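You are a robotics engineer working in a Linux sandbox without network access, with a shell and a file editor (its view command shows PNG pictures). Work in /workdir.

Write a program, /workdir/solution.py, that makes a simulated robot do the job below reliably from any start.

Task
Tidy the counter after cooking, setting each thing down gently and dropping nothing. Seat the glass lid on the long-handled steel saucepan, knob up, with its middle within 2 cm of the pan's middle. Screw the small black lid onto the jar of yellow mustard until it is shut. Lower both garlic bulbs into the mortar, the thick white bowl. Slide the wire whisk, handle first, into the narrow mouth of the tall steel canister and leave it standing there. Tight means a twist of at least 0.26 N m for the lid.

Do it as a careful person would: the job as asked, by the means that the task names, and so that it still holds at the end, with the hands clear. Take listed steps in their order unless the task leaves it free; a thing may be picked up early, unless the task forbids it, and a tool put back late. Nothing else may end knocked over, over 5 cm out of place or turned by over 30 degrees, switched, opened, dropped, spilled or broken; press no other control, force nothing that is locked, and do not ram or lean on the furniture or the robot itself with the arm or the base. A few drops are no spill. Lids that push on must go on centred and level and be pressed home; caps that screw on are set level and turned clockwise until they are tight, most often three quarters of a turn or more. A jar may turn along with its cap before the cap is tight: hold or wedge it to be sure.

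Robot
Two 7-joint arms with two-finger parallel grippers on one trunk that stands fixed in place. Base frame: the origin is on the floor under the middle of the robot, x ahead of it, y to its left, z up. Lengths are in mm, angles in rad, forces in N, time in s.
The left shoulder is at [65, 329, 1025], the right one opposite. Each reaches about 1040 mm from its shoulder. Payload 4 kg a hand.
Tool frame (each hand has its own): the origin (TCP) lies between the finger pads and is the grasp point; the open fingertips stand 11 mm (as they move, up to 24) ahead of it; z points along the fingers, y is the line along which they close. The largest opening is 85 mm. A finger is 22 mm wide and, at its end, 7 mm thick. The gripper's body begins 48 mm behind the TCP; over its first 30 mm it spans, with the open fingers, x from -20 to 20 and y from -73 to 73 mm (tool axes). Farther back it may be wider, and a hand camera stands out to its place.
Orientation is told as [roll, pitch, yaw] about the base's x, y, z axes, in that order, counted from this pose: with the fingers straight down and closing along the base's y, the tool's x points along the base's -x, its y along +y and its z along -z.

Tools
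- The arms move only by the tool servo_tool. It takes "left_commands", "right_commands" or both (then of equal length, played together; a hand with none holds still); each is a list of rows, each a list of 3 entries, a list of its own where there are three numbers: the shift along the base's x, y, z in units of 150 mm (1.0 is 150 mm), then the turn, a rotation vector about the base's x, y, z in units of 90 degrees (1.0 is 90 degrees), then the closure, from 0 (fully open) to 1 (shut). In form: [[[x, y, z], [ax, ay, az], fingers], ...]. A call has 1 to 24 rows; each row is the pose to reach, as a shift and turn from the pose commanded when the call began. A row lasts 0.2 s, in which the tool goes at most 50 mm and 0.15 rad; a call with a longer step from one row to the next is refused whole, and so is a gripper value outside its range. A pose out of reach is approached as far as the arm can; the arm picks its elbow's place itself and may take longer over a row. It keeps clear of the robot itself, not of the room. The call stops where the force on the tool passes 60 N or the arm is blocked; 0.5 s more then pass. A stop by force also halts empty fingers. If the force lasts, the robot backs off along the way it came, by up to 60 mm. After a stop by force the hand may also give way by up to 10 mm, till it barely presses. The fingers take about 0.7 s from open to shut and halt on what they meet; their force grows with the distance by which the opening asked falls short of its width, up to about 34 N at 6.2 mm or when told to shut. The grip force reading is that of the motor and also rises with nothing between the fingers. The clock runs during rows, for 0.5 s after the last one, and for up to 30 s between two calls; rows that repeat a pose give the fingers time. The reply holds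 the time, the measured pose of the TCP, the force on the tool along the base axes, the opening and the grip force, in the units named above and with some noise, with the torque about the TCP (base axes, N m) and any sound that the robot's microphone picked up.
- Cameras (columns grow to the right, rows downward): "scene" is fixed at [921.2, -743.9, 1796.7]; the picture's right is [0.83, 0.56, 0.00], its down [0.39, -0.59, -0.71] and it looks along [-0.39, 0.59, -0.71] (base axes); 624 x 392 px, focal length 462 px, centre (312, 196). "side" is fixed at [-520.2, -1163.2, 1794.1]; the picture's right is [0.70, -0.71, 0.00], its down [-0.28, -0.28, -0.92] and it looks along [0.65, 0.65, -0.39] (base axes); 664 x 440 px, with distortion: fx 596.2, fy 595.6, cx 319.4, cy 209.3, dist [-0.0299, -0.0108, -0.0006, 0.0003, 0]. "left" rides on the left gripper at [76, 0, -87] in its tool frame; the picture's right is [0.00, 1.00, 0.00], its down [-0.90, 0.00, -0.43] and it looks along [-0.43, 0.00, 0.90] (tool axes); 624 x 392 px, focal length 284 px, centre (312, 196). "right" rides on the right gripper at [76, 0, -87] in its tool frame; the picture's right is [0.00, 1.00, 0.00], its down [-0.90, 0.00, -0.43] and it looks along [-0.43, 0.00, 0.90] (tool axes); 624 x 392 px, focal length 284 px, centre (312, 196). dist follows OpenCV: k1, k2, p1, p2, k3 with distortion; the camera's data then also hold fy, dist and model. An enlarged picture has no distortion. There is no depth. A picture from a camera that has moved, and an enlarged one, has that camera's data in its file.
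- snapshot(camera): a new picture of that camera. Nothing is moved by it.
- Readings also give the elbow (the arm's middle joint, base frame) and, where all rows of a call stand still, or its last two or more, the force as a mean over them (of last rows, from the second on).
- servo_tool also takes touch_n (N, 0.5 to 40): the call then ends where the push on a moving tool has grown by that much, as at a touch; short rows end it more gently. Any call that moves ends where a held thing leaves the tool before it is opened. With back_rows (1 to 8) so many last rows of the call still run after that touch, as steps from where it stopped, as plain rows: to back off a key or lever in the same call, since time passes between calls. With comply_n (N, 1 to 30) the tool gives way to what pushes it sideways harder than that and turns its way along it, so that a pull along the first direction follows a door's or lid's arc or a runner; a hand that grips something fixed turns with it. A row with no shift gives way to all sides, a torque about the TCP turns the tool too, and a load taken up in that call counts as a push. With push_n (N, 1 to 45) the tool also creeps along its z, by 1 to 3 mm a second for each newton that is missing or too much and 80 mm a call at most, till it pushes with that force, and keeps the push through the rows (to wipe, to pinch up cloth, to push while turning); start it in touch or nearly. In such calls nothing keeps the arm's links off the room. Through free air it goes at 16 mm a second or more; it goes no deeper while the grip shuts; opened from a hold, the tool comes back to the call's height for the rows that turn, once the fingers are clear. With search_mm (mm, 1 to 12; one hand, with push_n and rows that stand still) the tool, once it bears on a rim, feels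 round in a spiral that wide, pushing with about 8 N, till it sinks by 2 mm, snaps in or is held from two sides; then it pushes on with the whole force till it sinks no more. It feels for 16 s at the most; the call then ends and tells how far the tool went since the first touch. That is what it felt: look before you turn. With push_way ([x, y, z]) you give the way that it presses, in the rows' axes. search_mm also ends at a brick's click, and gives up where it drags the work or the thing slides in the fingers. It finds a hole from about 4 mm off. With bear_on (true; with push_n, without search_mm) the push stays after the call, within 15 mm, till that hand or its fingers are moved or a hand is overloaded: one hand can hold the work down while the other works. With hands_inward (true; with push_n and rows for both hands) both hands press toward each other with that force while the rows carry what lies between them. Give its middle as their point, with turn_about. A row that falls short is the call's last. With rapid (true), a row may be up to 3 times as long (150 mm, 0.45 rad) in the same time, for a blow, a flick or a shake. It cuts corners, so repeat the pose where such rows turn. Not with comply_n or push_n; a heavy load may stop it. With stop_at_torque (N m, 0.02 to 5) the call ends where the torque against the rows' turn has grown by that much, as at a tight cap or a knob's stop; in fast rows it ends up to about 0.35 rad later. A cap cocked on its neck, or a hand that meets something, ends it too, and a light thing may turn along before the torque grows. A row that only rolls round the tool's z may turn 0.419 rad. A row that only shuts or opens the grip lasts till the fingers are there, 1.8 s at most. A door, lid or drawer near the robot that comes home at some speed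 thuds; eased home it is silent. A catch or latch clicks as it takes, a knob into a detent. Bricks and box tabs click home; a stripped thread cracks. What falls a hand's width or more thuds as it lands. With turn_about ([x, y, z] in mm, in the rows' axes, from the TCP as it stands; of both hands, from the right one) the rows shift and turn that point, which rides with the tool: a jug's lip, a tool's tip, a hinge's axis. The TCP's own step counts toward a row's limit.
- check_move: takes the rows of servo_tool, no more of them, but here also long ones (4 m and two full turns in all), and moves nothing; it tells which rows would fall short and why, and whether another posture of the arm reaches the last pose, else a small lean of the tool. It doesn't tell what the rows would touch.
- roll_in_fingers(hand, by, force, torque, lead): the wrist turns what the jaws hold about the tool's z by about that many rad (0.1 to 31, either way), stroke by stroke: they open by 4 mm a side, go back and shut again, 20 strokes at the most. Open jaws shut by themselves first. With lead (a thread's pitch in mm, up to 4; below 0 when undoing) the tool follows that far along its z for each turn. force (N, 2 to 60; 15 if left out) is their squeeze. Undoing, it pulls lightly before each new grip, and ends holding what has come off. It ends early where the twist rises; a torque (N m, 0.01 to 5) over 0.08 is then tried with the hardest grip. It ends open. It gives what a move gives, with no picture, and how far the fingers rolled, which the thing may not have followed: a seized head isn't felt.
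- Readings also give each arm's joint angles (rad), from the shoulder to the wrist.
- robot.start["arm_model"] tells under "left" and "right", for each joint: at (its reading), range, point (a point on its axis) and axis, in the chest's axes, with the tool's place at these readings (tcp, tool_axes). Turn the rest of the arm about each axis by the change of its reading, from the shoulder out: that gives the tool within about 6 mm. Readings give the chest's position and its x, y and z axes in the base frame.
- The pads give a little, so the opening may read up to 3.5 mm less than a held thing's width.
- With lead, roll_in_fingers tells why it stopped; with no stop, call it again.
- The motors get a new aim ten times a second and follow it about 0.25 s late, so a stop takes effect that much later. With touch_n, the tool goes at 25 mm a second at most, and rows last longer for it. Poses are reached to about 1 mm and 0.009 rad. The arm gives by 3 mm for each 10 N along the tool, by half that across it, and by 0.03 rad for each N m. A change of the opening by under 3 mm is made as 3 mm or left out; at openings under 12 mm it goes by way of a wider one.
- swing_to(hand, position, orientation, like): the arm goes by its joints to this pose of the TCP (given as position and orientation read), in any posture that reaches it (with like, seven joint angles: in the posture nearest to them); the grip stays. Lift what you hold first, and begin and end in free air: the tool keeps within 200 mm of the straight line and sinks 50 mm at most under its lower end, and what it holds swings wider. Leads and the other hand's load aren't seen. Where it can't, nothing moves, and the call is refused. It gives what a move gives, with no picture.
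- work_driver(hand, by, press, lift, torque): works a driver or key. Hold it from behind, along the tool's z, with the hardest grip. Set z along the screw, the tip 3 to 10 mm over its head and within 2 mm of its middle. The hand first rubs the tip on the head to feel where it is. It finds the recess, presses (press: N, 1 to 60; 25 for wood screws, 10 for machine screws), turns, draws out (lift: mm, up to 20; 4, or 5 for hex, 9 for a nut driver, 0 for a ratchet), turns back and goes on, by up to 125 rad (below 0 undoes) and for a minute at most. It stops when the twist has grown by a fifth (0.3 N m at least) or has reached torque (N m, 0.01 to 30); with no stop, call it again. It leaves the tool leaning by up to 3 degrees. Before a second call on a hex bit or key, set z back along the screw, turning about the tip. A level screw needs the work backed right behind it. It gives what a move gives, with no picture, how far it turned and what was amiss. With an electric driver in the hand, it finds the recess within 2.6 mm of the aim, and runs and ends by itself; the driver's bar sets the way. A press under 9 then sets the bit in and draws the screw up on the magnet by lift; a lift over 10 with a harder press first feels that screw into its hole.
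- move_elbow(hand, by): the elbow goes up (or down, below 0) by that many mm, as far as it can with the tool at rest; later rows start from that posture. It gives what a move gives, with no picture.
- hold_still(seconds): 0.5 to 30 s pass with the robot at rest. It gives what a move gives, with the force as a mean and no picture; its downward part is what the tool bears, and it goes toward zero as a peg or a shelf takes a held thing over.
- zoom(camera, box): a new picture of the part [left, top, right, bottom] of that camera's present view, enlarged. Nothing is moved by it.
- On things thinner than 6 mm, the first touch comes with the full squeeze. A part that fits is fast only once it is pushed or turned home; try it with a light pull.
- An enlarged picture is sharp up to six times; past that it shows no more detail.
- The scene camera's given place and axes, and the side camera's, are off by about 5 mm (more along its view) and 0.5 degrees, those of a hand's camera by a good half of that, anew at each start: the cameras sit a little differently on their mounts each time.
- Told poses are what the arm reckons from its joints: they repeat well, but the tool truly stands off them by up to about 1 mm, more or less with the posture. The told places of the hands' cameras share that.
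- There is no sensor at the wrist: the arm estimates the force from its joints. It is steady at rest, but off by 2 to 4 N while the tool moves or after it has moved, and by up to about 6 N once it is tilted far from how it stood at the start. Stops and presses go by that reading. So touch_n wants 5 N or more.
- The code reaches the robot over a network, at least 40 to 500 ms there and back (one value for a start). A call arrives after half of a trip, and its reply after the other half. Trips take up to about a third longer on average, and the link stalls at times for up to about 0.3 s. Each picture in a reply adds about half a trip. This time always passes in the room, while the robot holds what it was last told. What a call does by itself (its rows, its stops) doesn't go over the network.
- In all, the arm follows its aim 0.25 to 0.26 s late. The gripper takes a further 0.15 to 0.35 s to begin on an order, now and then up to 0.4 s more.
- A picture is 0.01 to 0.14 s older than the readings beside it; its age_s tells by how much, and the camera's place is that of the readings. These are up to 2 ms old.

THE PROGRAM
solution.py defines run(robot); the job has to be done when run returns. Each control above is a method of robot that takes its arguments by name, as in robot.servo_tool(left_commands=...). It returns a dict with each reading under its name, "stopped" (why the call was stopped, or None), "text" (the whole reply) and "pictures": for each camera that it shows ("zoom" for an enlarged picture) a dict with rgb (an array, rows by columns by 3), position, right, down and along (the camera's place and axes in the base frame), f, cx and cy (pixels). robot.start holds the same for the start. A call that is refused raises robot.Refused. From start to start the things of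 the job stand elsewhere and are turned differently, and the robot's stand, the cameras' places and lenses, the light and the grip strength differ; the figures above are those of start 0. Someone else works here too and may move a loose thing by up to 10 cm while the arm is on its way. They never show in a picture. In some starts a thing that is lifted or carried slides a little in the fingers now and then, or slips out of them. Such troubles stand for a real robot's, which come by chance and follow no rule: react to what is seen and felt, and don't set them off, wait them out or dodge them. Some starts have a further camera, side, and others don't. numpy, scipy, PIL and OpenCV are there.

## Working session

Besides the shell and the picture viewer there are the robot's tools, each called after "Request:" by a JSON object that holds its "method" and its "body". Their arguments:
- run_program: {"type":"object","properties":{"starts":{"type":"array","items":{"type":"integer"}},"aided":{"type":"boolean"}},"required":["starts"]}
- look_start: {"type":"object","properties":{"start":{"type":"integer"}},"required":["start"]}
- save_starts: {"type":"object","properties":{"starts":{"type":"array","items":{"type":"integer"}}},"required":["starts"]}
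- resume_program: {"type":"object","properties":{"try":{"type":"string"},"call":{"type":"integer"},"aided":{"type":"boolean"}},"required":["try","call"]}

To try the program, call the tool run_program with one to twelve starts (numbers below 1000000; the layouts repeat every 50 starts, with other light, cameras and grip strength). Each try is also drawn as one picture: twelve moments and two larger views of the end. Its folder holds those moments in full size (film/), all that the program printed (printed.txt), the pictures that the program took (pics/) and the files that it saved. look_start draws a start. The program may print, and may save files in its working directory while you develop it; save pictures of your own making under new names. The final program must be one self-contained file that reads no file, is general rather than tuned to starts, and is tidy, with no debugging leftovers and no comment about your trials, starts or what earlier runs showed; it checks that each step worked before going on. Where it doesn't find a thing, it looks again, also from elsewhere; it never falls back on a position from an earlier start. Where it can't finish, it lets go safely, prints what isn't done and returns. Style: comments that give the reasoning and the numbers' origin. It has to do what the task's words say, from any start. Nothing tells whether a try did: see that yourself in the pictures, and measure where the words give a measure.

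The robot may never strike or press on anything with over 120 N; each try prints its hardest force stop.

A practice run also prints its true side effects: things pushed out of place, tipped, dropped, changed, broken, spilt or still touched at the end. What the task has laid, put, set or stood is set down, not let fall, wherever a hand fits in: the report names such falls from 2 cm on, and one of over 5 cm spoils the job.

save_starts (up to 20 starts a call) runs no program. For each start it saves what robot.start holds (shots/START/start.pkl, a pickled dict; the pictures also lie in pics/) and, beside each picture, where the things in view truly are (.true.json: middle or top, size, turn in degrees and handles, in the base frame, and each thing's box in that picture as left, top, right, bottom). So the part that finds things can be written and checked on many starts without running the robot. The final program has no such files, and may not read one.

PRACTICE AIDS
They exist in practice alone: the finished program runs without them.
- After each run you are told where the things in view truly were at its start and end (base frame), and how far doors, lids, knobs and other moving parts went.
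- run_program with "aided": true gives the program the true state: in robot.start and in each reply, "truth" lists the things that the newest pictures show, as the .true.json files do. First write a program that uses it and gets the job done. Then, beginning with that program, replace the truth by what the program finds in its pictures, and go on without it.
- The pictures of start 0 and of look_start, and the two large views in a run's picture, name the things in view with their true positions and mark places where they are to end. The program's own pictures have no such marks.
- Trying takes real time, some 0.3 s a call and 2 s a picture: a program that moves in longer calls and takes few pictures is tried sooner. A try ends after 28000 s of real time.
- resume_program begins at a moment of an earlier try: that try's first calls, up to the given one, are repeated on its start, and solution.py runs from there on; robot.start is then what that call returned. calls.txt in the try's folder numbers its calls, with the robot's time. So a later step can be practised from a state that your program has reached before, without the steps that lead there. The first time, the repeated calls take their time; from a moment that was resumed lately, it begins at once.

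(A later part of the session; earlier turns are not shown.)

```bash
cd /workdir && cat src/e_arm.py src/f_world.py
```

```text
# ---------------------------------------------------------------- the arms

class Trouble(Exception):
    """Something is not as planned: the step has to begin again, with a fresh look."""


def eased(*poses, speed=40.0):
    """Rows (mm each at the most) along a line of poses that start and end softly."""
    poses = np.array(poses)
    steps = np.diff(poses, axis=0)
    effort = np.maximum(np.linalg.norm(steps[:, :3], axis=1) / speed, np.linalg.norm(steps[:, 3:], axis=1) / 7)
    effort = np.concatenate([[0], np.cumsum(effort + 1e-6)])
    time = np.linspace(0, 1, int(1.5 * effort[-1] + (2 if effort[-1] < 0.02 else 4)))[1:]
    done = (3 * time ** 2 - 2 * time ** 3) * effort[-1]    # peaks at 1.5 times the mean speed
    return list(np.stack([np.interp(done, effort, column) for column in poses.T], -1))


class Arm:
    UPPER, FORE, HAND = 420.8, 314.3, 309.5    # shoulder to elbow to wrist to TCP, from the arm model
    STRETCH = 724.0                            # shoulder to wrist, 11 short of a straight arm

    def __init__(self, robot, readings, name, side):
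        self.robot, self.readings, self.name = robot, readings, name
        self.shoulder = np.array([60.0, 330.0 * side, 1025.0])
        self.home = pose_at([430, 420 * side, 1285], 0, 42)    # clear of the other hand's work
        self.closure, self.fix = 0.0, np.zeros(4)
        self.load = np.empty((0, 3))    # the outline of what it carries, in the tool frame
        self.held = None                # the foot and the axis of that, likewise
        self.taken_at = None            # the pose at which it can be put back
        self.engaged = False            # it has a part in the present step and must stay where it is

    def call(self, control, **arguments):
        try:
            reply = getattr(self.robot, control)(**arguments)
        except self.robot.Refused as refusal:
            raise Trouble(f"{control} was refused: {refusal}") from None
        self.readings.update(reply)
        return reply

    def reading(self, name):
        return np.array(self.readings[f"{self.name}_{name}"], float)

    @property
    def opening(self):
        return float(np.clip(self.reading("gripper_width"), 0, 85))

    @property
    def pose(self):
        axes = Rotation.from_euler("xyz", self.reading("orientation")).as_matrix() @ FINGERS_DOWN
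        azimuth, lean, pitch = Rotation.from_matrix(axes @ attitude(0, 0).T).as_euler("ZXY", degrees=True)
        return np.array([*self.reading("position"), azimuth, -pitch, lean])

    def parts(self):
        """The hand and the forearm where they are now, as convex sets of points."""
        pose = self.pose
        forearm = tube_points(backed(pose, self.HAND)[:3], self.reading("elbow"), 46)
        return [in_room(part, pose) for part in hand_parts(self.opening)] + [forearm]

    def reaches(self, pose):
        """Whether a pose can be held with the elbow up and the wrist bent by under 110 (of 117)."""
        line = backed(pose, self.HAND)[:3] - self.shoulder
        length, line = np.linalg.norm(line), unit(line)
        if not 290 < length < self.STRETCH:
            return False
        bend = np.arccos((length ** 2 + self.FORE ** 2 - self.UPPER ** 2) / (2 * length * self.FORE))
        forearm = np.cos(bend) * line - np.sin(bend) * unit(Z - line[2] * line)
        return forearm @ attitude(*pose[3:])[:, 2] > np.cos(np.radians(110))

    def within_reach(self, pose):
        """The pose, drawn toward the shoulder at the same height if it is too far away."""
        line = backed(pose, self.HAND)[:3] - self.shoulder
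        excess = np.hypot(*line[:2]) - np.sqrt(max(self.STRETCH ** 2 - line[2] ** 2, 1))
        return shifted(pose, -max(excess, 0) * unit(line * [1, 1, 0]))

    def play(self, poses, **guard):
        """Send poses as rows, 24 to a call; tells why it stopped, if it did."""
        start = self.pose
        for first in range(0, len(poses), 24):
            back, rows = attitude(*start[3:]).T, []
            for pose in poses[first:first + 24]:
                rotation = Rotation.from_matrix(attitude(*pose[3:]) @ back).as_rotvec()
                rows.append([((pose - start)[:3] / 150).tolist(), (rotation / (np.pi / 2)).tolist(), self.closure])
            stopped = self.call("servo_tool", **{f"{self.name}_commands": rows}, **guard)["stopped"]
            if stopped:
                return stopped
            start = pose
        return None

    def follow(self, poses):
        stopped = self.play(poses)
        if stopped or np.linalg.norm((self.pose - poses[-1])[:3]) > 10:
            raise Trouble(f"the {self.name} hand did not get there: {stopped or 'out of reach'}")

    def move(self, goal, speed=30.0):
        self.follow(eased(self.pose, goal, speed=speed))

    def creep(self, goal, step=2.0, force=6.0):
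        """Go slowly toward a pose; tells whether a touch ended that early."""
        start = self.pose
        rows = np.linspace(start, goal, int(np.linalg.norm((goal - start)[:3]) / step) + 2)[1:]
        stopped = self.play(list(rows), touch_n=force)
        if stopped and "as much as was asked" not in stopped:
            raise Trouble(f"the {self.name} hand was stopped: {stopped}")
        return bool(stopped)

    def feel(self, goal, expected, step=2.0):
        """Creep to a pose, or to a touch that is within the expected distance of it or comes twice.

        The force is only estimated and now and then shows a touch where there is none.
        Tells how far short of the pose the hand stopped.
        """
        way, before = unit((goal - self.pose)[:3]), np.inf
        for _ in range(5):
            touched = self.creep(goal, step)
            short = float((goal - self.pose)[:3] @ way)
            if not touched or short < expected or abs(short - before) < 2.5:
                break
            before = short
            self.move(shifted(goal, -(short + 4) * way))
        return short if touched else 0.0

    def open_to(self, opening):
        self.closure = float(np.clip(1 - opening / 85, 0, 1))
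        self.play([self.pose])

    def swing(self, pose, wrist=1.2):
        """Go by the joints, in free air, to a posture with the elbow up and this bend of the wrist."""
        orientation = Rotation.from_matrix(attitude(*pose[3:]) @ FINGERS_DOWN).as_euler("xyz")
        self.call("swing_to", hand=self.name, position=pose[:3].tolist(), orientation=orientation.tolist(),
                  like=[0, 0, 0, 1.5, 0, wrist, 0])


# ---------------------------------------------------------------- the counter and what is on it

# Seen from near, the things score over 0.75 and look-alikes under 0.58.
SURE, LIKELY = 0.6, 0.42
NUDGE = 105.0    # how far someone else may have moved a thing
STAGE = pose_at([600, -200, 1265], 15, 92)    # where the right wrist changes between bent down and bent up


def best_first(fits):
    return sorted(fits, key=lambda fit: -fit[0])


class Thing:
    """A round thing. Its shape is a set of upright tubes round it, as (radius, height, bore)."""

    def __init__(self, name, model, *shape):
        self.name, self.model, self.shape = name, model, list(shape)
        self.place = None     # unknown, or in a hand
        self.score = 0.0      # in the last look
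        self.ruled_out = []   # where it seemed to be from afar, but was not

    def posts(self, place):
        """Its tubes as rows of x, y, top, radius, bore."""
        return np.array([[*above(place, height), radius, bore] for radius, height, bore in self.shape])

    def stance(self, place):
        """Its foot and its axis."""
        return place, Z

    def outline(self, place):
        posts = self.posts(place)
        rings = (posts[:, None, :3] + posts[:, 3, None, None] * spokes(16)).reshape(-1, 3)
        return np.concatenate([rings, rings * [1, 1, 0] + place[2] * Z])

    def guesses(self, views, low, high):
        return grid(np.arange(low[0], high[0], 4.0), np.arange(low[1], high[1], 4.0), [COUNTER])

    def refine(self, views, guess):
        """The best fit within some 15 mm of a guess, as (score, place)."""
        steps = [4, 4, 0, 1.6][:len(guess)]
        place, _ = climb(lambda tried, slack: self.model(views, tried, slack), guess, steps, 0.3)
        return float(self.model(views, place[None], 3.0)[0]), place

    def search(self, views, low, high, count):
        """The best fits within a rectangle, the best first."""
        places, found = self.guesses(views, low, high), []
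        scores = np.concatenate([self.model(views, part, 4.0 if part.shape[1] == 3 else 7.0)
                                 for part in np.array_split(places, len(places) // 4000 + 1)])
        for _ in range(count):
            peak = places[np.argmax(scores)]
            scores[np.linalg.norm(places - peak, axis=1) < 30] = -1
            found.append(self.refine(views, peak))
        return best_first(found)


class Whisk(Thing):
    def posts(self, place):
        butt, way = lying(place)
        stations = np.linspace(9, WHISK_LENGTH - 22, 14)
        radii = np.interp(stations, [HANDLE_LENGTH, 190, 262], [HANDLE_RADIUS + 2, 12, 28])
        return np.array([[*(butt + station * way + radius * Z), radius, 0] for station, radius in zip(stations, radii)])

    def stance(self, place):
        return lying(place)

    def guesses(self, views, low, high):
        return whisk_guesses(views, np.subtract(low, 40), np.add(high, 40))

    # Views from afar disagree by more than a wire is thick, so each is fitted by itself.

    def refine(self, views, guess):
        fits = best_first(Thing.refine(self, [view], guess) for view in views)[:3]
        return float(np.mean([score for score, _ in fits])), fits[0][1]

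    def search(self, views, low, high, count):
        return best_first(self.refine(views, place) for view in views
                          for _, place in Thing.search(self, [view], low, high, 3))[:count]


class Toaster(Thing):
    def posts(self, place):
        # 268 by 176, with the lever standing 30 out toward the robot.
        body = [[*(place + corner), 50, 0] for corner in grid(np.linspace(-90, 90, 4), [-43, 43], [TOASTER_HEIGHT])]
        return np.array(body + [[*(place + [-145, 0, 160]), 22, 0]])


def gap(points, posts):
    """The least distance between any of the points and any of the posts; below 0 if one is inside."""
    points = points[points[:, 2] < posts[:, 2].max(initial=0) + 40]
    off_axis = np.hypot(points[:, None, 0] - posts[:, 0], points[:, None, 1] - posts[:, 1])
    beside = np.maximum(off_axis - posts[:, 3], np.where(posts[:, 4] > 0, posts[:, 4] - off_axis, -np.inf))
    over = points[:, None, 2] - posts[:, 2]
    return float(np.where((beside > 0) & (over > 0), np.hypot(beside, over), np.maximum(beside, over)).min(initial=40))


def headroom(points, posts, margin):
    """How far the points are above all posts that come within a margin of them, and the counter."""
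    off_axis = np.hypot(points[:, None, 0] - posts[:, 0], points[:, None, 1] - posts[:, 1])
    near = (off_axis < posts[:, 3] + margin) & (off_axis > posts[:, 4] - margin)
    return float((points[:, 2] - np.where(near, posts[:, 2], COUNTER).max(1, initial=COUNTER)).min())


class Kitchen:
    """The two arms, and where the things were last seen."""

    def __init__(self, robot):
        self.robot, readings = robot, dict(robot.start)
        self.arms = self.left, self.right = Arm(robot, readings, "left", 1), Arm(robot, readings, "right", -1)
        self.lid = Thing("glass lid", like_lid, (LID_RADIUS, 22, 0), (60, 34, 0), (KNOB_RADIUS, 58, 0))
        self.pan = Thing("saucepan", like_pan, (PAN_RADIUS, PAN_HEIGHT, 0))
        self.cap = Thing("black lid", like_cap, (CAP_RADIUS, CAP_HEIGHT, 0))
        self.jar = Thing("jar", like_jar, (JAR_RADIUS, 66, 0), (CAP_RADIUS, JAR_HEIGHT + 6, 0))
        self.bulbs = [Thing("garlic", like_garlic, (GARLIC_RADIUS, 30, 0), (13, 44, 0)) for _ in range(2)]
        self.mortar = Thing("mortar", like_mortar, (MORTAR_RADIUS, MORTAR_HEIGHT, MORTAR_BORE))
        self.whisk = Whisk("whisk", like_lying_whisk)
        self.canister = Thing("canister", like_canister, (CANISTER_RADIUS, CANISTER_HEIGHT, 0))
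        self.toaster = Toaster("toaster", like_toaster)
        # The plainest to see come first, since a later one may not overlap them.
        self.things = [self.toaster, self.lid, self.pan, self.canister, self.cap, self.jar, self.mortar,
                       self.whisk, *self.bulbs]
        self.edge = None     # of the counter, toward the robot
        self.spare = None    # a place that is known to be bare counter: where the glass lid lay

    def posts(self, *without):
        standing = [thing for thing in self.things if thing.place is not None and thing not in without]
        return np.concatenate([thing.posts(thing.place) for thing in standing] + [np.empty((0, 5))])

    def possible(self, thing, place):
        """Whether a thing can be there: on the counter, and not in the place of another."""
        own, others = thing.posts(place), self.posts(thing)
        between = np.hypot(own[:, None, 0] - others[:, 0], own[:, None, 1] - others[:, 1])
        return place[0] > self.edge - 15 and (between > own[:, None, 3] + others[:, 3] - 16).all()

    # ---- looking

    def pictures(self, *arms):
        self.left.call("hold_still", seconds=0.5)    # the arm settles by up to 3 mm after a move
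        return [self.left.call("snapshot", camera=arm.name)["pictures"][arm.name] for arm in arms]

    def hidden(self, loads=True):
        return [part for arm in self.arms for part in arm.parts() + [in_room(arm.load, arm.pose)] * loads]

    def views(self, *arms, loads=True):
        return [View(picture, self.hidden(loads), arm.fix) for arm, picture in zip(arms, self.pictures(*arms))]

    def look(self, *arms, at=None):
        """Take pictures, measure one thing in them, and note any other that has been moved."""
        views = self.views(*arms)
        for thing in self.things:
            if thing.place is not None:
                thing.score, place = self.track(thing, views, thing is at)
                if thing.score > LIKELY and thing is at or thing.score > SURE and apart(place, thing.place) > 8:
                    thing.place = place
        return views

    def track(self, thing, views, thorough):
        """The best fit for a thing at or about its last place, as (score, place)."""
        # From afar or from the side, heights and distances are too easily mixed up.
        views = [view for view in views if view.sight(thing.outline(thing.place)) > 0.3
                 and apart(view.position, thing.place) < min(1.8 * (view.position[2] - COUNTER), 450)]
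        if not views:
            return 0.0, thing.place
        near = thing.refine(views, thing.place)
        if near[0] > SURE and not thorough:
            return near
        fits = thing.search(views, thing.place[:2] - NUDGE - 15, thing.place[:2] + NUDGE + 15, 3)
        return next((fit for fit in fits if fit[0] > max(SURE, near[0] + 0.1) and self.possible(thing, fit[1])), near)

    def has_moved(self, thing, *arms, by=7.0):
        """Look at a thing from where the hands are; tells whether it is elsewhere than thought."""
        before = thing.place
        for _ in range(2):    # it may be half hidden while someone moves it
            self.look(*arms, at=thing)
            if thing.score > LIKELY:
                return apart(thing.place, before) > by
        thing.ruled_out.append(before)
        thing.place = None
        raise Trouble(f"the {thing.name} is not where it seemed to be")

    def survey(self, attempt):
        """Find all things from four places above the counter, other ones at each attempt."""
        x, tilt, aside = ((520, 45, 0), (570, 42, 60), (480, 49, -50))[attempt % 3]
        shots = {arm: [] for arm in self.arms}
        for arm, stations in ((self.left, ((280, 0), (40, -10))), (self.right, ((-140, 10), (-380, 0)))):
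            for y, azimuth in stations:
                self.travel(arm, pose_at([x, y + aside, 1290], azimuth, tilt))
                shots[arm].append((*self.pictures(arm), arm.pose, self.hidden()))
            if not arm.fix.any():
                self.calibrate(arm, shots[arm])
        views = [View(picture, hidden, arm.fix) for arm in self.arms for picture, _, hidden in shots[arm]]
        self.edge = self.edge or front_edge(views)
        for thing in self.things:
            if thing.place is not None:
                thing.score, place = thing.refine(views, thing.place)
                thing.place = place if thing.score > LIKELY else None
        for thing in self.things:
            if thing.place is None:
                # Past 440 from the edge stand the crock and the kitchen roll; no hand goes there.
                fits = thing.search(views, (self.edge - 15, -650), (self.edge + 440, 520), 6)
                thing.score, thing.place = next(
                    (fit for fit in fits if fit[0] > 0.3 and self.possible(thing, fit[1])
                     and (fit[0] > SURE or all(apart(fit[1], place) > 25 for place in thing.ruled_out))), (0.0, None))
        for thing in [thing for thing in self.things if 0 < thing.score < SURE and thing is not self.toaster]:
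            with contextlib.suppress(Trouble):
                self.inspect(thing)
        if self.spare is None:
            self.spare = self.lid.place

    def calibrate(self, arm, shots):
        # In the mean of several pictures the background fades and the fingers stay.
        picture, pose, _ = shots[0]
        mean = dict(picture, position=in_tool(np.array(picture["position"]), pose),
                    rgb=np.mean([self.robot.start["pictures"][arm.name]["rgb"]] + [shot[0]["rgb"] for shot in shots], 0))
        for axis in ("right", "down", "along"):
            mean[axis] = np.array(picture[axis]) @ attitude(*pose[3:])
        arm.fix = camera_fix(mean, arm.opening)

    def need(self, *things):
        for thing in things:
            if thing.place is None:
                raise Trouble(f"the {thing.name} is not to be seen")

    def inspect(self, thing):
        """Have a close look at a thing with the nearer hand, until it is seen at rest."""
        self.need(thing)
        arm = min(self.arms, key=lambda arm: apart(arm.shoulder, thing.place))
        top = thing.outline(thing.place)
        target = np.array([*thing.place[:2], top[:, 2].max()])
        poses = [pose_at(target, bearing(target - arm.shoulder), tilt, held=140 * Z) for tilt in range(25, 60, 5)]
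        poses = [self.lifted(arm, pose, 25) for pose in poses]
        self.travel(arm, arm.within_reach(next((pose for pose in poses if arm.reaches(pose)), poses[-1])))
        for _ in range(6):
            if not self.has_moved(thing, arm):
                break
        return arm

    def weigh_up(self, arm, model, views):
        """Measure how a hand's load hangs, for it may have slid in the fingers."""
        score, held = hanging(model, views, arm.pose, arm.held)
        if score < 0.3:
            raise Trouble(f"the {arm.name} hand's load does not hang as it should")
        arm.held = held

    # ---- moving

    def lifted(self, arm, pose, margin):
        """The pose, raised till the hand and its load are 15 above all that is within a margin."""
        body = np.concatenate(hand_parts(arm.opening) + [arm.load])
        return shifted(pose, max(15 - headroom(in_room(body, pose), self.posts(), margin), 0) * Z)

    def travel(self, arm, goal):
        """Go up, over and down to a pose, high enough even if something is moved meanwhile."""
        for other in self.arms:
            if other is not arm and not other.engaged and goal is not arm.home:
                self.park(other)
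        start = arm.pose
        if np.abs(goal - start).max() < 12:
            return arm.move(goal)
        path = np.array([self.lifted(arm, pose, NUDGE) for pose in np.linspace(start, goal, 13)])
        for first in range(len(path)):    # no dips between the high places
            for last in range(first + 2, len(path)):
                span = path[first:last + 1, 2]
                span[:] = np.maximum(span, np.linspace(span[0], span[-1], len(span)))
        path = [arm.within_reach(pose) for pose in path]
        return arm.follow(eased(start, path[0], speed=30) + eased(*path) + eased(path[-1], goal, speed=30))

    def park(self, arm):
        if np.abs(arm.pose - arm.home).max() < 8:
            return
        if arm.reading("joint angles")[5] < 0:    # a wrist that is bent upward has to swing back
            self.travel(arm, STAGE if arm is self.right else arm.home)
            arm.swing(arm.home)
        else:
            self.travel(arm, arm.home)
        arm.open_to(85)

    def best_grip(self, thing, options, opening):
        """Of (cost, arm, pose), the one with the most room on the way in; 14 mm are enough."""
        hand, posts = np.concatenate(hand_parts(opening)), self.posts(thing)
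        best, choice = -np.inf, None
        for cost, arm, pose in sorted(options, key=lambda option: option[0]):
            if 14 - cost <= best:
                break
            if arm.reaches(pose) and arm.reaches(backed(pose, 100)):
                swept = np.concatenate([in_room(hand, backed(pose, distance)) for distance in (0, 33, 66, 100)])
                room = min(gap(swept, posts), 14)
                if room > 2 and swept[:, 2].min() > COUNTER + 2 and room - cost > best:
                    best, choice = room - cost, (arm, pose)
        if not choice:
            raise Trouble(f"there is no room to grip the {thing.name}")
        return choice

    def grip(self, thing, options, opening, width):
        """Close a hand on a thing and tell which. options gives the ways to grip it at a place."""
        def aimed_anew():
            alike = min((option for option in options(thing.place) if option[1] is arm),
                        key=lambda option: np.abs(option[2] - pose)[3:].sum())
            return self.best_grip(thing, [alike], opening)[1]

        self.need(thing)
        for _ in range(6):
            arm, pose = self.best_grip(thing, options(thing.place), opening)
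            self.travel(arm, backed(pose, 100))
            arm.open_to(opening)
            if self.has_moved(thing, arm, by=10):
                continue
            pose = aimed_anew()
            arm.move(backed(pose, 50))
            if self.has_moved(thing, arm):
                arm.move(backed(pose, 100))
                continue
            pose = aimed_anew()
            arm.move(backed(pose, 35))
            if arm.feel(pose, 3, step=4) > 4:
                arm.move(backed(pose, 100))
                raise Trouble(f"the hand met something on its way to the {thing.name}")
            arm.open_to(0)
            if abs(arm.opening - width) > 8:
                arm.open_to(opening)
                arm.move(backed(pose, 100))
                raise Trouble(f"the fingers did not close on the {thing.name}")
            arm.engaged = True
            return arm
        raise Trouble(f"the {thing.name} does not stay in its place")

    def pick(self, thing, options, opening, width):
        """Grip a thing and lift it clear of the counter; tells with which arm."""
        arm = self.grip(thing, options, opening, width)
        foot, axis = thing.stance(thing.place)
        pose = arm.taken_at = arm.pose
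        # The closing fingers have pushed it into their middle.
        arm.held = in_tool(foot, pose) * [1, 0, 1], axis @ attitude(*pose[3:])
        arm.load, thing.place = in_tool(thing.outline(thing.place), pose), None
        arm.move(shifted(pose, 20 * Z), speed=10)
        return arm

    def set_down(self, arm, pose):
        """Lower the load from above a pose at which it should just rest; tells how much higher it did."""
        arm.move(shifted(pose, 22 * Z))
        return arm.feel(shifted(pose, -12 * Z), 17) - 12

    def release(self, arm, by, away):
        """Open the fingers by so much, and withdraw by this shift."""
        arm.open_to(arm.opening + by)
        arm.load, arm.taken_at, arm.engaged = np.empty((0, 3)), None, False
        arm.move(shifted(arm.pose, away))

    def let_go(self, arm):
        """Whatever the hand was doing: put back what it carries, open it and take it out of the way."""
        arm.call("hold_still", seconds=0.5)
        if arm.taken_at is not None and arm.opening > 10:
            with contextlib.suppress(Trouble):    # this first frees it from whatever it may touch
                arm.move(shifted(arm.pose, 15 * Z))
            with contextlib.suppress(Trouble):
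                self.travel(arm, shifted(arm.taken_at, 40 * Z))
            with contextlib.suppress(Trouble):
                arm.feel(shifted(arm.pose, (arm.taken_at[2] - 12 - arm.pose[2]) * Z), 17)
        with contextlib.suppress(Trouble):
            if arm.closure == 1:
                self.release(arm, 16, (backed(arm.pose, 50) - arm.pose)[:3])
        arm.load, arm.taken_at, arm.engaged = np.empty((0, 3)), None, False
        with contextlib.suppress(Trouble):
            self.park(arm)
```

```bash
cd /workdir && cat src/g_steps.py; cat dev/wrap.py
```

```text
# ---------------------------------------------------------------- the steps

def grips(arm, point, ahead, tilts, best_tilt, cost=0.0):
    """Ways to grip a round thing, as (cost, arm, pose); the cost is in mm of room given up for it."""
    straight = bearing(point - arm.shoulder)
    return [(cost + 0.05 * abs(aside) + 0.12 * abs(tilt - best_tilt), arm,
             pose_at(point, straight + aside, tilt, held=ahead * Z))
            for aside in range(-100, 101, 10) for tilt in tilts]


def viewpoint(arm, target, direction, distance, height):
    """A pose that has the camera look at a target toward about this direction."""
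    camera = target - distance * heading(direction) + height * Z
    # The picture is wide enough for the hand to point past the target.
    poses = [pose_at(camera, direction + np.clip(bearing(camera - arm.shoulder) - direction, -aside, aside), 52,
                     held=CAMERA) for aside in (0, 10, 20, 30)]
    return next((pose for pose in poses if arm.reaches(pose)), arm.within_reach(poses[-1]))


def covered(cover, rise):
    """The model for a vessel that has its cover on."""
    return lambda views, places, slack: cover(views, above(places, rise), slack)


def either(*models):
    return lambda *arguments: np.max([model(*arguments) for model in models], 0)


def seat_glass_lid(kitchen):
    lid, pan, left, right = kitchen.lid, kitchen.pan, kitchen.left, kitchen.right
    kitchen.need(pan)
    if lid.place is None:    # a failed attempt may have left it on the pan
        lid.place = above(pan.place, LID_RISE)
        kitchen.inspect(lid)

    def over_pan(height, held):
        return plumb(above(pan.place, LID_RISE + height), bearing(pan.place - left.shoulder), held)

    def options(place):
        # The lid stays level only if the tilt is kept, so that has to reach the pan too, with some
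        # to spare. Past 46 the pads' corners would meet the glass.
        tilts = [tilt for tilt in range(30, 46, 4)
                 if left.reaches(shifted(over_pan(130, (12 * Z, Z @ attitude(0, tilt))), 50 * X))]
        return grips(left, above(place, KNOB_HEIGHT), 12, tilts + [46], 34)

    kitchen.pick(lid, options, 66, 2 * KNOB_RADIUS)
    # The lid hides the pan from the hand that carries it, so the other hand watches from the side.
    for _ in range(5):
        right.engaged = False
        kitchen.travel(left, left.within_reach(over_pan(60, left.held)))
        kitchen.travel(right, viewpoint(right, pan.place, 60, 260, 380))
        right.engaged = True
        if not kitchen.has_moved(pan, right):
            break
    else:
        raise Trouble("the saucepan does not stay in its place")
    pan.model = either(like_pan, covered(like_lid, LID_RISE))
    kitchen.weigh_up(left, like_band, kitchen.views(left, right, loads=False))
    if not -10 < kitchen.set_down(left, over_pan(0, left.held)) < 18:
        raise Trouble("the glass lid did not come to rest on the saucepan")
    kitchen.release(left, 25, (backed(left.pose, 100) - left.pose)[:3])
    score, place = lid.refine(kitchen.views(left), above(pan.place, LID_RISE))
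    right.engaged = False
    if score < SURE or apart(place, pan.place) > 10:    # half of what the task allows
        raise Trouble("the glass lid is not seated")
    kitchen.things.remove(lid)
    pan.model = covered(like_lid, LID_RISE)
    pan.shape += [(radius, LID_RISE + height, bore) for radius, height, bore in lid.shape]


def garlic_grips(kitchen, destination):
    """Ways to grip a bulb, preferring the arm that needs to stretch less at the destination."""
    def options(place):
        # With the bulb's middle 14 ahead of the TCP, the fingertips stay 6 above the counter.
        return [option for arm in kitchen.arms if apart(arm.shoulder, destination) < 1000
                for option in grips(arm, above(place, GARLIC_MIDDLE), 14, range(0, 56, 5), 30,
                                    0.05 * max(apart(arm.shoulder, destination) - 780, 0))]
    return options


HOLD_TILT, HOLD_HEIGHT, HOLD_OPENING = 75, 42, 80    # so the holding hand is 10 clear of the counter
STROKE = 41    # half a stroke of the screwing hand; within it the two hands stay 10 apart


def jar_hold(place, azimuth):
    return pose_at(above(place, HOLD_HEIGHT), azimuth, HOLD_TILT, held=8 * Z)


def plan_hold(kitchen):
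    """From where to hold the jar and where to slide it for the left hand, which reaches only so far
    when it points straight down. Tells the azimuth, that shift, and the hand's way as points."""
    jar, left, right = kitchen.jar, kitchen.left, kitchen.right
    fixed = kitchen.posts(jar, kitchen.cap, *kitchen.bulbs)
    bulbs = [bulb.posts(bulb.place) for bulb in kitchen.bulbs if bulb.place is not None]
    waiting = np.array([[*above(kitchen.spare, 400), 80, 0]])    # the left hand, with the black lid
    hand = np.concatenate(hand_parts(HOLD_OPENING))
    screwing = np.concatenate([radius * spokes(24) + height * Z for radius, height in ((47, 79), (52, 92), (72, 122))])
    spots = []
    for shift in grid(*[np.arange(-144, 145, 12.0)] * 2, [0]):
        spot = jar.place + shift
        if spot[0] > kitchen.edge + 60 and left.reaches(pose_at(above(spot, 150), 0, 0)):
            track = np.concatenate([jar.outline(jar.place + part * shift) for part in (0.4, 0.7, 1)] + [spot + screwing])
            room = min(gap(track, fixed), 10)
            if room > 2:
                spots.append((0.04 * np.linalg.norm(shift) - room, shift, track))
    plans = []
    for cost, shift, track in sorted(spots, key=lambda spot: spot[0])[:12]:
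        for azimuth in range(-20, 71, 5):
            hold = jar_hold(jar.place, azimuth)
            poses = [backed(hold, distance) for distance in (100, 50, 0)] + [shifted(hold, shift / 2), shifted(hold, shift)]
            if all(right.reaches(pose) for pose in poses):
                way = np.concatenate([in_room(hand, pose) for pose in poses])
                room = min(gap(way, np.concatenate([fixed, waiting])), 14)
                way = np.concatenate([way, track])
                rooms = np.array([gap(way, posts) for posts in bulbs])
                in_the_way = rooms < 7    # moving a bulb aside is worth 10 mm of room
                if room > 4:
                    plans.append((cost + 0.03 * abs(azimuth - 25) + 10 * in_the_way.sum()
                                  - rooms[~in_the_way].min(initial=room), azimuth, shift, way))
    if not plans:
        raise Trouble("there is no room to hold the jar")
    return min(plans, key=lambda plan: plan[0])[1:]


def set_aside(kitchen, bulb, way):
    """Move a bulb out of the holding hand's way, to where the glass lid lay."""
    others = kitchen.posts(bulb)

    def merit(spot):    # the fingers need 55 round the bulb's middle
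        room = (np.hypot(*(others[:, :2] - spot[:2]).T) - others[:, 3]).min()
        return min(gap(way, bulb.posts(spot)), 30) + 2 * min(room, 55) - 0.05 * apart(spot, kitchen.spare)

    spot = max((spot for spot in kitchen.spare + grid(*[np.arange(-60, 61, 15.0)] * 2, [0])
                if spot[0] > kitchen.edge + 60 and apart(spot, kitchen.spare) < 70), key=merit)
    arm = kitchen.pick(bulb, garlic_grips(kitchen, spot), 68, 2 * GARLIC_RADIUS)
    pose = kitchen.best_grip(bulb, grips(arm, above(spot, GARLIC_MIDDLE), 14, [arm.pose[4]], 30), 68)[1]
    kitchen.travel(arm, shifted(pose, 40 * Z))
    kitchen.set_down(arm, pose)
    kitchen.release(arm, 16, (backed(pose, 100) - pose)[:3])
    bulb.place = spot
    kitchen.has_moved(bulb, arm)


def close_jar(kitchen):
    jar, cap, left, right = kitchen.jar, kitchen.cap, kitchen.left, kitchen.right
    if kitchen.spare is None:
        raise Trouble("no bare place on the counter is known")
    jar.model = either(like_jar, covered(like_cap, CAP_RISE))
    views = kitchen.views(kitchen.inspect(jar))
    is_on = cap.place is None and cap.refine(views, above(jar.place, CAP_RISE))[0] > SURE
    if not is_on:
        kitchen.need(cap)
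    for _ in range(4):
        azimuth, shift, way = plan_hold(kitchen)
        in_the_way = [bulb for bulb in kitchen.bulbs if bulb.place is not None and gap(way, bulb.posts(bulb.place)) < 7]
        if not in_the_way:
            break
        set_aside(kitchen, in_the_way[0], way)
    planned = jar.place
    kitchen.park(right)
    right.swing(STAGE, wrist=-0.8)
    right.engaged = True
    # The black lid lies where the holding hand comes in, so it is picked up first. With the TCP
    # 23 up, the closed fingertips end 1.5 above the counter.
    if not is_on:
        kitchen.pick(cap, lambda place: grips(left, above(place, 23), 0, [0], 0), 68, 2 * CAP_RADIUS)
    waiting = kitchen.lifted(left, pose_at(kitchen.spare, 45, 0), 20)
    kitchen.travel(left, waiting)
    left.engaged = True

    def options(place):
        if apart(place, planned) > 12:
            raise Trouble("the jar has been moved")
        return [(0, right, jar_hold(place, azimuth))]

    kitchen.grip(jar, options, HOLD_OPENING, 2 * JAR_RADIUS)
    home, jar.place = right.pose, jar.place + shift
    try:
        right.move(shifted(home, shift), speed=10)
        kitchen.has_moved(jar, right)
        high = left.within_reach(pose_at(above(jar.place, CAP_RISE + 110), azimuth + STROKE, 0))
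        waiting[2] = high[2]
        left.move(waiting)
        left.move(high)
        if is_on:
            left.open_to(68)
        else:
            seat_cap(kitchen, azimuth)
        screw_on(kitchen, azimuth)
    finally:    # whatever came of it, the jar goes back to its place
        with contextlib.suppress(Trouble):
            left.move(left.within_reach(shifted(left.pose, (COUNTER + CAP_RISE + 110 - left.pose[2]) * Z)))
            left.move(np.array([*waiting[:2], left.pose[2], *waiting[3:]]))
        right.move(home, speed=10)
        jar.place = None if jar.place is None else jar.place - shift
        kitchen.release(right, 20, (backed(home, 80) - home)[:3])
    left.engaged = False
    kitchen.things.remove(cap)


def seat_cap(kitchen, azimuth):
    """Put the black lid over the jar's neck and let go of it there."""
    jar, left, right = kitchen.jar, kitchen.left, kitchen.right

    def over_jar(offset):
        return plumb(above(jar.place, CAP_RISE) + offset, azimuth + STROKE, left.held)

    left.move(over_jar(25 * Z))
    kitchen.weigh_up(left, like_cap, kitchen.views(left, right, loads=False))
    # It drops over the lip only within 1.5 of the middle, and else stands on it, 7 higher.
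    for offset in np.concatenate([[0 * Z], 2.2 * spokes(6), 4.4 * spokes(12)]):
        left.move(over_jar(offset + 13 * Z))
        if left.feel(over_jar(offset - 8 * Z), 16) < 8 + 3.5:
            break
        left.move(over_jar(offset + 13 * Z))
    else:
        raise Trouble("the black lid does not go over the jar's neck")
    jar.place = np.array([*in_room(left.held[0], left.pose)[:2], COUNTER])    # as this arm reckons it
    kitchen.release(left, 14, 0 * Z)
    left.engaged = True


def screw_on(kitchen, azimuth):
    """Turn the black lid, which sits on the neck, until it is tight."""
    jar, left, right = kitchen.jar, kitchen.left, kitchen.right

    def twist(radians):
        # A stroke must begin at one end of the range in which the hands stay apart. The thread's
        # pitch is 4; 0.42 N m leaves the 0.26 asked for even with the estimate off by a third.
        way = np.sign(radians)
        left.move(pose_at(above(jar.place, CAP_RISE + 23), azimuth + way * STROKE, 0))
        return left.call("roll_in_fingers", hand=left.name, by=radians, force=30, torque=0.42, lead=4 * way)

    for _ in range(3):
        reply = twist(9.0)
        left.open_to(75)
        kitchen.views(right)
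        left.move(left.within_reach(shifted(left.pose, 45 * Z)))
        views = kitchen.views(right)
        scores = [kitchen.cap.refine(views, above(jar.place, CAP_RISE - depth))[0] for depth in (-3, 0, 1.5, 3, 4.5)]
        print("SCREW", reply["fingers rolled"], reply["stopped"], np.round(scores, 2))
        if max(scores) < SURE:
            raise Trouble("the black lid is not on the jar")
        if reply["stopped"] and "twist" in reply["stopped"]:
            return
    raise Trouble("the black lid does not get tight")


def release_pose(kitchen, arm, middle, inside):
    """The pose at which a bulb is let go lowest in the mortar, given the offsets of those inside."""
    mortar = kitchen.mortar
    hand = np.concatenate(hand_parts(2 * GARLIC_RADIUS + 10))[::2]
    posts = kitchen.posts()
    posts = posts[np.hypot(*(posts[:, :2] - mortar.place[:2]).T) < 330]
    floor, choices = MORTAR_FLOOR + GARLIC_MIDDLE, []
    for aside, tilt, along, across in grid([-16, 0, 16], range(20, 61, 5), range(-26, 27, 4), [-14, 0, 14]):
        azimuth = bearing(mortar.place - arm.shoulder) + aside
        offset = along * heading(azimuth) + across * heading(azimuth + 90)
        if np.linalg.norm(offset) > 27:    # the flat of the floor ends there
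            continue
        pose = pose_at(above(mortar.place + offset, floor), azimuth, tilt, held=middle)
        if not arm.reaches(pose) or not arm.reaches(shifted(pose, 75 * Z - 15 * heading(azimuth))):
            continue
        on_top = max([np.sqrt(max(46 ** 2 - apart(offset, other) ** 2, 0)) for other in inside], default=0)
        fall = max(on_top, 3 - headroom(in_room(hand, pose), posts, 3))
        # The first bulb goes to the far side, which leaves the near one to the second.
        choices.append((fall + 0.02 * abs(aside) + 0.05 * abs(tilt - arm.pose[4]) - (0 if inside else 0.5 * along),
                        shifted(pose, fall * Z)))
    if not choices:
        raise Trouble("the mortar is out of reach")
    return min(choices, key=lambda choice: choice[0])[1]


def bulbs_inside(kitchen):
    """Look into the mortar; tells the offsets from its middle of the bulbs that lie in it."""
    views = kitchen.views(kitchen.inspect(kitchen.mortar))
    floor, found = above(kitchen.mortar.place, MORTAR_FLOOR), []
    for score, place in best_first(kitchen.bulbs[0].refine(views, floor + 22 * spoke) for spoke in spokes(8)):
        if score > 0.3 and apart(place, floor) < 42 and all(apart(place - floor, other) > 30 for other in found):
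            found.append(place - floor)
    return found


def lower_bulb(kitchen, bulb, inside):
    mortar, middle = kitchen.mortar, 14 * Z
    arm = kitchen.pick(bulb, garlic_grips(kitchen, mortar.place), 68, 2 * GARLIC_RADIUS)
    for _ in range(5):
        pose = release_pose(kitchen, arm, middle, inside)
        # From just before the rim, the camera sees past the bulb in the hand into the mortar.
        before = pose_at(above(mortar.place, 135) - 85 * heading(pose[3]), *pose[3:], held=middle)
        kitchen.travel(arm, kitchen.lifted(arm, before, 15))
        if not kitchen.has_moved(mortar, arm, by=8) and not kitchen.has_moved(mortar, arm, by=3):
            break
    else:
        raise Trouble("the mortar does not stay in its place")
    pose = release_pose(kitchen, arm, middle, inside)
    arm.move(arm.within_reach(kitchen.lifted(arm, shifted(pose, 40 * Z), 40)))
    arm.move(shifted(pose, 35 * Z), speed=15)
    arm.feel(shifted(pose, -4 * Z), 10)
    kitchen.release(arm, 8, 50 * Z)


def stow_garlic(kitchen):
    while len(inside := bulbs_inside(kitchen)) < 2:
        bulb = max(kitchen.bulbs, key=lambda bulb: bulb.place is not None)
        lower_bulb(kitchen, bulb, inside)
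    kitchen.things = [thing for thing in kitchen.things if thing not in kitchen.bulbs]


WIRE_GRIP = 212.0    # from the butt: the wires are 36 wide there and stay out of the canister


def whisk_stands(kitchen):
    """Whether the whisk's wires stand out of the canister's mouth, at any lean that it allows."""
    canister, left = kitchen.canister, kitchen.left
    kitchen.travel(left, viewpoint(left, canister.place, -60, 260, 470))
    views = kitchen.views(left)

    def score(rows, slack):
        butts = above(canister.place, 3) + rows[:, :2] @ [X, Y]
        mouths = above(canister.place, CANISTER_HEIGHT) + rows[:, 2:] @ [X, Y]
        return like_whisk(views, butts, max(slack, 2), unit(mouths - butts), handle_shows=False)

    coarse = grid(*[np.arange(-16, 17, 4.0)] * 4)
    value = climb(score, coarse[np.argmax(score(coarse, 4))], [2] * 4, 1)[1]
    print("STANDS", round(value, 2))
    return value > SURE


def insert_whisk(kitchen):
    whisk, canister, left, right = kitchen.whisk, kitchen.canister, kitchen.left, kitchen.right

    def options(place):
        butt, way = lying(place)
        point = np.array([*(butt + WIRE_GRIP * way)[:2], COUNTER + 21])
        return [(0.12 * abs(tilt - 10) + 0.3 * abs(lean), right, pose_at(point, place[3], tilt, lean, held=10 * Z))
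                for tilt in range(-30, 46, 5) for lean in (-16, -8, 0, 8, 16)]

    def upright(height):
        """The pose that has the whisk plumb, with its butt this high over the canister's foot."""
        return plumb(above(canister.place, height), azimuth, right.held)

    kitchen.pick(whisk, options, 62, 36)
    for _ in range(5):
        # The canister is too near the shoulder to be faced squarely: the hand comes from its right.
        for azimuth in range(20, 80, 5):
            if np.linalg.norm(backed(upright(0), right.HAND)[:3] - right.shoulder) > 440:
                break
        left.engaged, hover = False, upright(CANISTER_HEIGHT + 30)
        kitchen.travel(right, hover)
        # Its own camera sees only the wires; the other one sees the handle, from two sides.
        views = kitchen.views(right, loads=False)
        for direction in (-35, -80):
            kitchen.travel(left, viewpoint(left, canister.place, direction, 240, 450))
            views += kitchen.views(left, loads=False)
        kitchen.weigh_up(right, like_whisk, views)
        load, right.load = right.load, right.load[:0]    # the thin handle hides little of the mouth
        moved = kitchen.has_moved(canister, left)
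        right.load = load
        if not moved and np.linalg.norm((upright(CANISTER_HEIGHT + 30) - hover)[:3]) < 25:
            break
    else:
        raise Trouble("the whisk does not come to hang over the canister")
    left.engaged = True
    right.move(upright(CANISTER_HEIGHT + 20))
    if right.feel(upright(CANISTER_HEIGHT - 30), 0, step=3):
        raise Trouble("the whisk missed the mouth")
    kitchen.views(left)
    right.move(upright(30), speed=12)
    right.feel(upright(-12), 24)
    kitchen.release(right, 85, (backed(right.pose, 80) - right.pose)[:3])
    left.engaged, right.engaged = False, True


def sheathe_whisk(kitchen):
    kitchen.need(kitchen.canister)
    if kitchen.whisk.place is not None:
        insert_whisk(kitchen)
    shape, kitchen.canister.shape = kitchen.canister.shape, kitchen.canister.shape + [(70, WHISK_LENGTH + 10, 0)]
    if not whisk_stands(kitchen):
        kitchen.canister.shape = shape
        raise Trouble("the whisk is not seen in the canister")
    kitchen.right.engaged = False


TRIES = 3
STEPS = ((seat_glass_lid, "the glass lid is not on the saucepan"),
         (close_jar, "the mustard jar is not shut"),
         (stow_garlic, "the garlic is not all in the mortar"),
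         (sheathe_whisk, "the whisk does not stand in the canister"))


def run(robot):
    kitchen, surveys, undone = Kitchen(robot), 0, []
    for arm in kitchen.arms:    # the starting posture is close to a joint's limit
        arm.swing(arm.home)
    fresh = False
    for step, failure in STEPS:
        for _ in range(TRIES):
            try:
                if not fresh:
                    kitchen.survey(surveys)
                    surveys, fresh = surveys + 1, True
                step(kitchen)
                break
            except Trouble as trouble:
                print(f"Trying again: {trouble}.")
                fresh = False
                for arm in kitchen.arms:
                    kitchen.let_go(arm)
        else:
            undone.append(failure)
    for arm in kitchen.arms:
        kitchen.let_go(arm)
    print("Not done: " + "; ".join(undone) + "." if undone else "All done.")


# ======== development wrapper (not part of the final program)
import pickle as _pk, traceback as _tb, sys as _sys, time as _time
_LOG = open('log.txt', 'w'); _DATA = []; _N = [0]; _T = {}
def _log(*a): print(*a, file=_LOG, flush=True)
def _f(v, d=0): return '[' + ' '.join(f'{x:.{d}f}' for x in np.ravel(v)) + ']'
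_NAMES = {'glass lid': 'saucepan lid', 'saucepan': 'saucepan', 'black lid': 'lid', 'jar': 'mustard jar', 'garlic': 'garlic bulb', 'mortar': 'mortar', 'whisk': 'whisk', 'canister': 'steel canister'}
def _where():
    names = [f.name for f in _tb.extract_stack() if f.name not in ('call', '_call', '_where', '<module>', 'run', '_run', 'play', 'follow', '<listcomp>', '_w') and f.filename == _where.__code__.co_filename]
    return '>'.join(names[-4:])
_call0 = Arm.call
def _call(self, control, **kw):
    r = _call0(self, control, **kw); _N[0] += 1
    if control == 'snapshot':
        t = r.get('truth'); t = (t['things'] if isinstance(t, dict) else t) or []
        _T.clear()
        for x in t: _T.setdefault(x['name'], []).append(x)
        K = _K[0]; p = r['pictures'][kw['camera']]
        _DATA.append(dict(n=_N[0], cam=kw['camera'], where=_where(), truth=t, pic={k: v for k, v in p.items() if k != 'rgb'},
                          arms={a.name: dict(pose=a.pose, opening=a.opening, elbow=a.reading('elbow'), fix=a.fix, load=a.load) for a in K.arms},
                          places={th.name + str(i): th.place for i, th in enumerate(K.things)}))
        held = [(x['name'], _f(in_tool(np.array(x['centre']), a.pose)), x['tilt']) for a in K.arms if len(a.load) for x in t if x['name'] in _NAMES.values() and np.linalg.norm(np.array(x['centre']) - a.pose[:3]) < 80]
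        _log(_N[0], 'PIC', kw['camera'], _where(), held or '')
    elif control != 'hold_still':
        a = self
        t = r.get('truth'); t = (t['things'] if isinstance(t, dict) else t) or []
        held = [(_f(in_tool(np.array(x['centre']), a.pose)), x['tilt']) for x in t if len(a.load) and x['name'] in _NAMES.values() and np.linalg.norm(np.array(x['centre']) - a.pose[:3]) < 90 and x['name'] not in ('mustard jar', 'mortar', 'saucepan')]
        _log(_N[0], f"t{r.get('clock'):.0f}", a.name[0].upper(), control[:5], _where(), _f(a.pose, 1), f'w{a.opening:.1f}', 'F' + _f(a.reading('wrist_force')), 'q' + _f(a.reading('joint angles'), 1),
             ('STOP ' + str(r['stopped'])[:90]) if r.get('stopped') else '', r.get('fingers rolled', ''), *held[:1], r.get('sound', '') or r.get('sounds', ''))
    return r
Arm.call = _call
_K = []
_init0 = Kitchen.__init__
def _init(self, robot): _init0(self, robot); _K.append(self)
Kitchen.__init__ = _init
def _state(k):
    out = []
    for th in k.things:
        if th.score > LIKELY and th.place is not None:
            e = ''
            if _NAMES.get(th.name) in _T:
                e = _f(min((th.place[:2] - np.array(x['centre'][:2]) + ([0, 83] if th.name == 'saucepan' else 0) for x in _T[_NAMES[th.name]]), key=np.linalg.norm), 1)
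            out.append(f'{th.name}{_f(np.delete(th.place, 2))}{th.score:.2f}{e}')
    _log('      ', ' '.join(out))
def _after(cls, name, fn):
    f0 = getattr(cls, name) if cls else globals()[name]
    def _w(*a, **k):
        r = f0(*a, **k); fn(r, *a); return r
    setattr(cls, name, _w) if cls else globals().__setitem__(name, _w)
_after(Kitchen, 'look', lambda r, k, *a: _state(k))

_after(Kitchen, 'survey', lambda r, k, *a: _log('   SURVEY edge', k.edge, [(th.name, None if th.place is None else _f(th.place), round(th.score, 2)) for th in k.things]))
_after(Kitchen, 'set_down', lambda r, *a: _log('   rests', round(r, 1)))
for _n, _fn in dict(plan_hold=lambda r, *a: _log('   HOLD', r[0], _f(r[1])), bulbs_inside=lambda r, *a: _log('   inside', [_f(x) for x in r], [x['centre'] for x in _T.get('garlic bulb', [])], [x['centre'] for x in _T.get('mortar', [])]),
                    hanging=lambda r, m, v, pose, h: _log('   HANG', m.__name__, round(r[0], 2), _f(h[0], 1), _f(h[1], 3), '->', _f(r[1][0], 1), _f(r[1][1], 3), 'tilt', round(np.degrees(np.arccos((attitude(*pose[3:]) @ r[1][1])[2])), 1), 'centre', _f(in_room(r[1][0] + {'like_whisk': 147, 'like_cap': 6.5, 'like_band': 29}[m.__name__] * r[1][1], pose), 1), [(x['centre'], x['tilt']) for x in _T.get({'like_whisk': 'whisk', 'like_cap': 'lid', 'like_band': 'saucepan lid'}[m.__name__], [])])).items():
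    if _n in globals(): _after(None, _n, _fn)
_t0 = Trouble.__init__
def _ti(self, *a): _t0(self, *a); _log('   TROUBLE', a, _where())
Trouble.__init__ = _ti
_run = run
def run(robot):
    try: _run(robot)
    except Exception: _log(_tb.format_exc()); print(_tb.format_exc()[-600:])
    finally: _pk.dump(_DATA, open('data.pkl', 'wb')); _log('cpu', _time.process_time())
```

```bash
cd /workdir && cat dev/off.py dev/ed.py dev/lg.sh dev/t_handle.py; ls -d */ | head -50; ls tries 2>/dev/null | tail
```

```text
import pickle,glob,sys,os,numpy as np,cv2
exec(''.join(open(f).read() for f in sorted(glob.glob('/workdir/src/[a-z]_*.py'))))
def load(run):
    d=glob.glob(f'/workdir/runs/{run}*')[0] if not run.startswith('/') else run
    D=pickle.load(open(d+'/data.pkl','rb')); files=sorted(f for f in glob.glob(d+'/pics/*.png') if not os.path.basename(f).startswith('000'))
    files.sort(key=lambda f:int(os.path.basename(f).split('_')[0]))
    assert len(files)==len(D),(len(files),len(D))
    for l,f in zip(D,files): l['file']=f; l['run']=os.path.basename(d)
    return D
def hid(l,loads=True):
    o=[]
    for a in l['arms'].values():
        o+=[in_room(p,a['pose']) for p in hand_parts(a['opening'])]+[tube_points(backed(a['pose'],309.5)[:3],a['elbow'],46)]
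        if loads: o.append(in_room(a['load'],a['pose']))
    return o
def view(l,loads=True,fix=None):
    p=dict(l['pic'],rgb=cv2.imread(l['file'])[...,::-1])
    return View(p,hid(l,loads),l['arms'][l['cam']]['fix'] if fix is None else fix)
def tru(l,name): return [np.array(x['centre']) for x in l['truth'] if x['name']==name]
def sheet(ls,cols=3,scale=0.8,loads=True,draw=None):
    ims=[]
    for l in ls:
        im=cv2.imread(l['file']); v=view(l,loads)
        c,_=cv2.findContours((v.clear<0.5).astype(np.uint8),cv2.RETR_LIST,cv2.CHAIN_APPROX_SIMPLE); cv2.drawContours(im,c,-1,(0,0,255),1)
        if draw: draw(im,v,l)
        cv2.putText(im,f"{l['run'][-10:]} {l['n']} {l['cam']}",(4,14),0,0.5,(0,255,255)); ims.append(im)
    while len(ims)%cols: ims.append(ims[0]*0)
    m=np.vstack([np.hstack(ims[i:i+cols]) for i in range(0,len(ims),cols)])
    cv2.imwrite('/tmp/m1.png',cv2.resize(m,None,fx=scale,fy=scale,interpolation=cv2.INTER_AREA))
def dots(im,v,pts,c=(0,255,0)):
    for p in v.pixels(np.reshape(pts,(-1,3))): cv2.circle(im,(int(p[0]),int(p[1])),1,c,-1)
def sub(p,*pairs):
    p='/workdir/'+p; s=open(p).read()
    for a,b in pairs:
        if isinstance(a,tuple):
            i=s.index(a[0]); j=s.index(a[1],i) if a[1] else len(s); s=s[:i]+b+s[j:]
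        else:
            assert a in s,a
            s=s.replace(a,b)
    open(p,'w').write(s)
#!/bin/bash
# lg.sh run from to : compact log between call numbers
awk -v a=$2 -v b=$3 '{ if ($1 ~ /^[0-9]+$/) n=$1; if (n>=a && n<=b) print }' /workdir/runs/$1*/log.txt | sed -e 's/>pictures//; s/has_moved>look/look/; s/ servo / /; s/stopped in row/row/; s/the force on the tool changed by.*/touch/' | cut -c1-${4:-210}
exec(open('dev/t_hang.py').read().split("if __name__")[0])
def mk(r=6.5,faint=0.03,mode=0,end=0):
    def m(views,butts,slack):
        R=[];E=[]
        for view in views:
            side=unit(np.cross(Z,butts-view.position))[:,None]; line=above(butts[:,None],np.linspace(4,150,20)[:,None])
            a,b=[edges(view,line+r*s,np.broadcast_to(s,line.shape),slack,faint,0) for s in (side,-side)]
            if mode==0: R.append(((a[0]+b[0])/2,a[1]))
            elif mode==1: R.append((np.minimum(a[0],b[0]),a[1]))
            else:
                c,d=[edges(view,line+r*s,np.broadcast_to(s,line.shape),slack,faint,1) for s in (side,-side)]
                R.append(((np.minimum(a[0],b[0])+np.maximum(np.minimum(c[0],d[0]),0))/2,a[1]))
            line=above(butts[:,None],np.linspace(-16,-6,3)[:,None])
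            a,b=[edges(view,line+r*s,np.broadcast_to(s,line.shape),slack,faint,0) for s in (side,-side)]
            E.append((np.minimum(a[0],b[0]),a[1]))
        return np.mean([pooled([x]) for x in R],0)-end*pooled(E)
    return m
G=list(groups(lambda w:w.endswith('insert_whisk>views>pictures'),3))
for run in ('015_start0','016_start0','016_start9'):
    ls=[l for l in load(run) if l['where'].endswith('sheathe_whisk>pictures')][:3]
    if len(ls)==3: G.append((run,[ls[2],ls[0],ls[1]]))
if __name__=='__main__':
  for kw in (dict(),dict(mode=1),dict(mode=2),dict(mode=2,r=7.5),dict(mode=2,r=7,faint=0.06,end=0.1)):
    print(kw)
    for run,ls in G:
        pose=ls[0]['arms']['right']['pose']; T=[x for x in ls[1]['truth']+ls[0]['truth'] if x['name']=='whisk'][0]; t=np.array(T['centre']); V=[view(l,False) for l in ls[1:]]; ax=Z@attitude(*pose[3:]); held=(10*Z-212*ax,ax)
        s,h,b=hang(mk(**kw),V,pose,held,pen=(0.004,0.004),k=2); w=attitude(*pose[3:])@h[1]
        print(f"   {run} {s:.2f} {b.round(0)} e{(in_room(h[0]+147*h[1],pose)-t).round(1)} tilt {np.degrees(np.arccos(w[2])):.1f} true {T['tilt']}")
dev/
old/
pics/
runs/
shots/
src/
start0/
```

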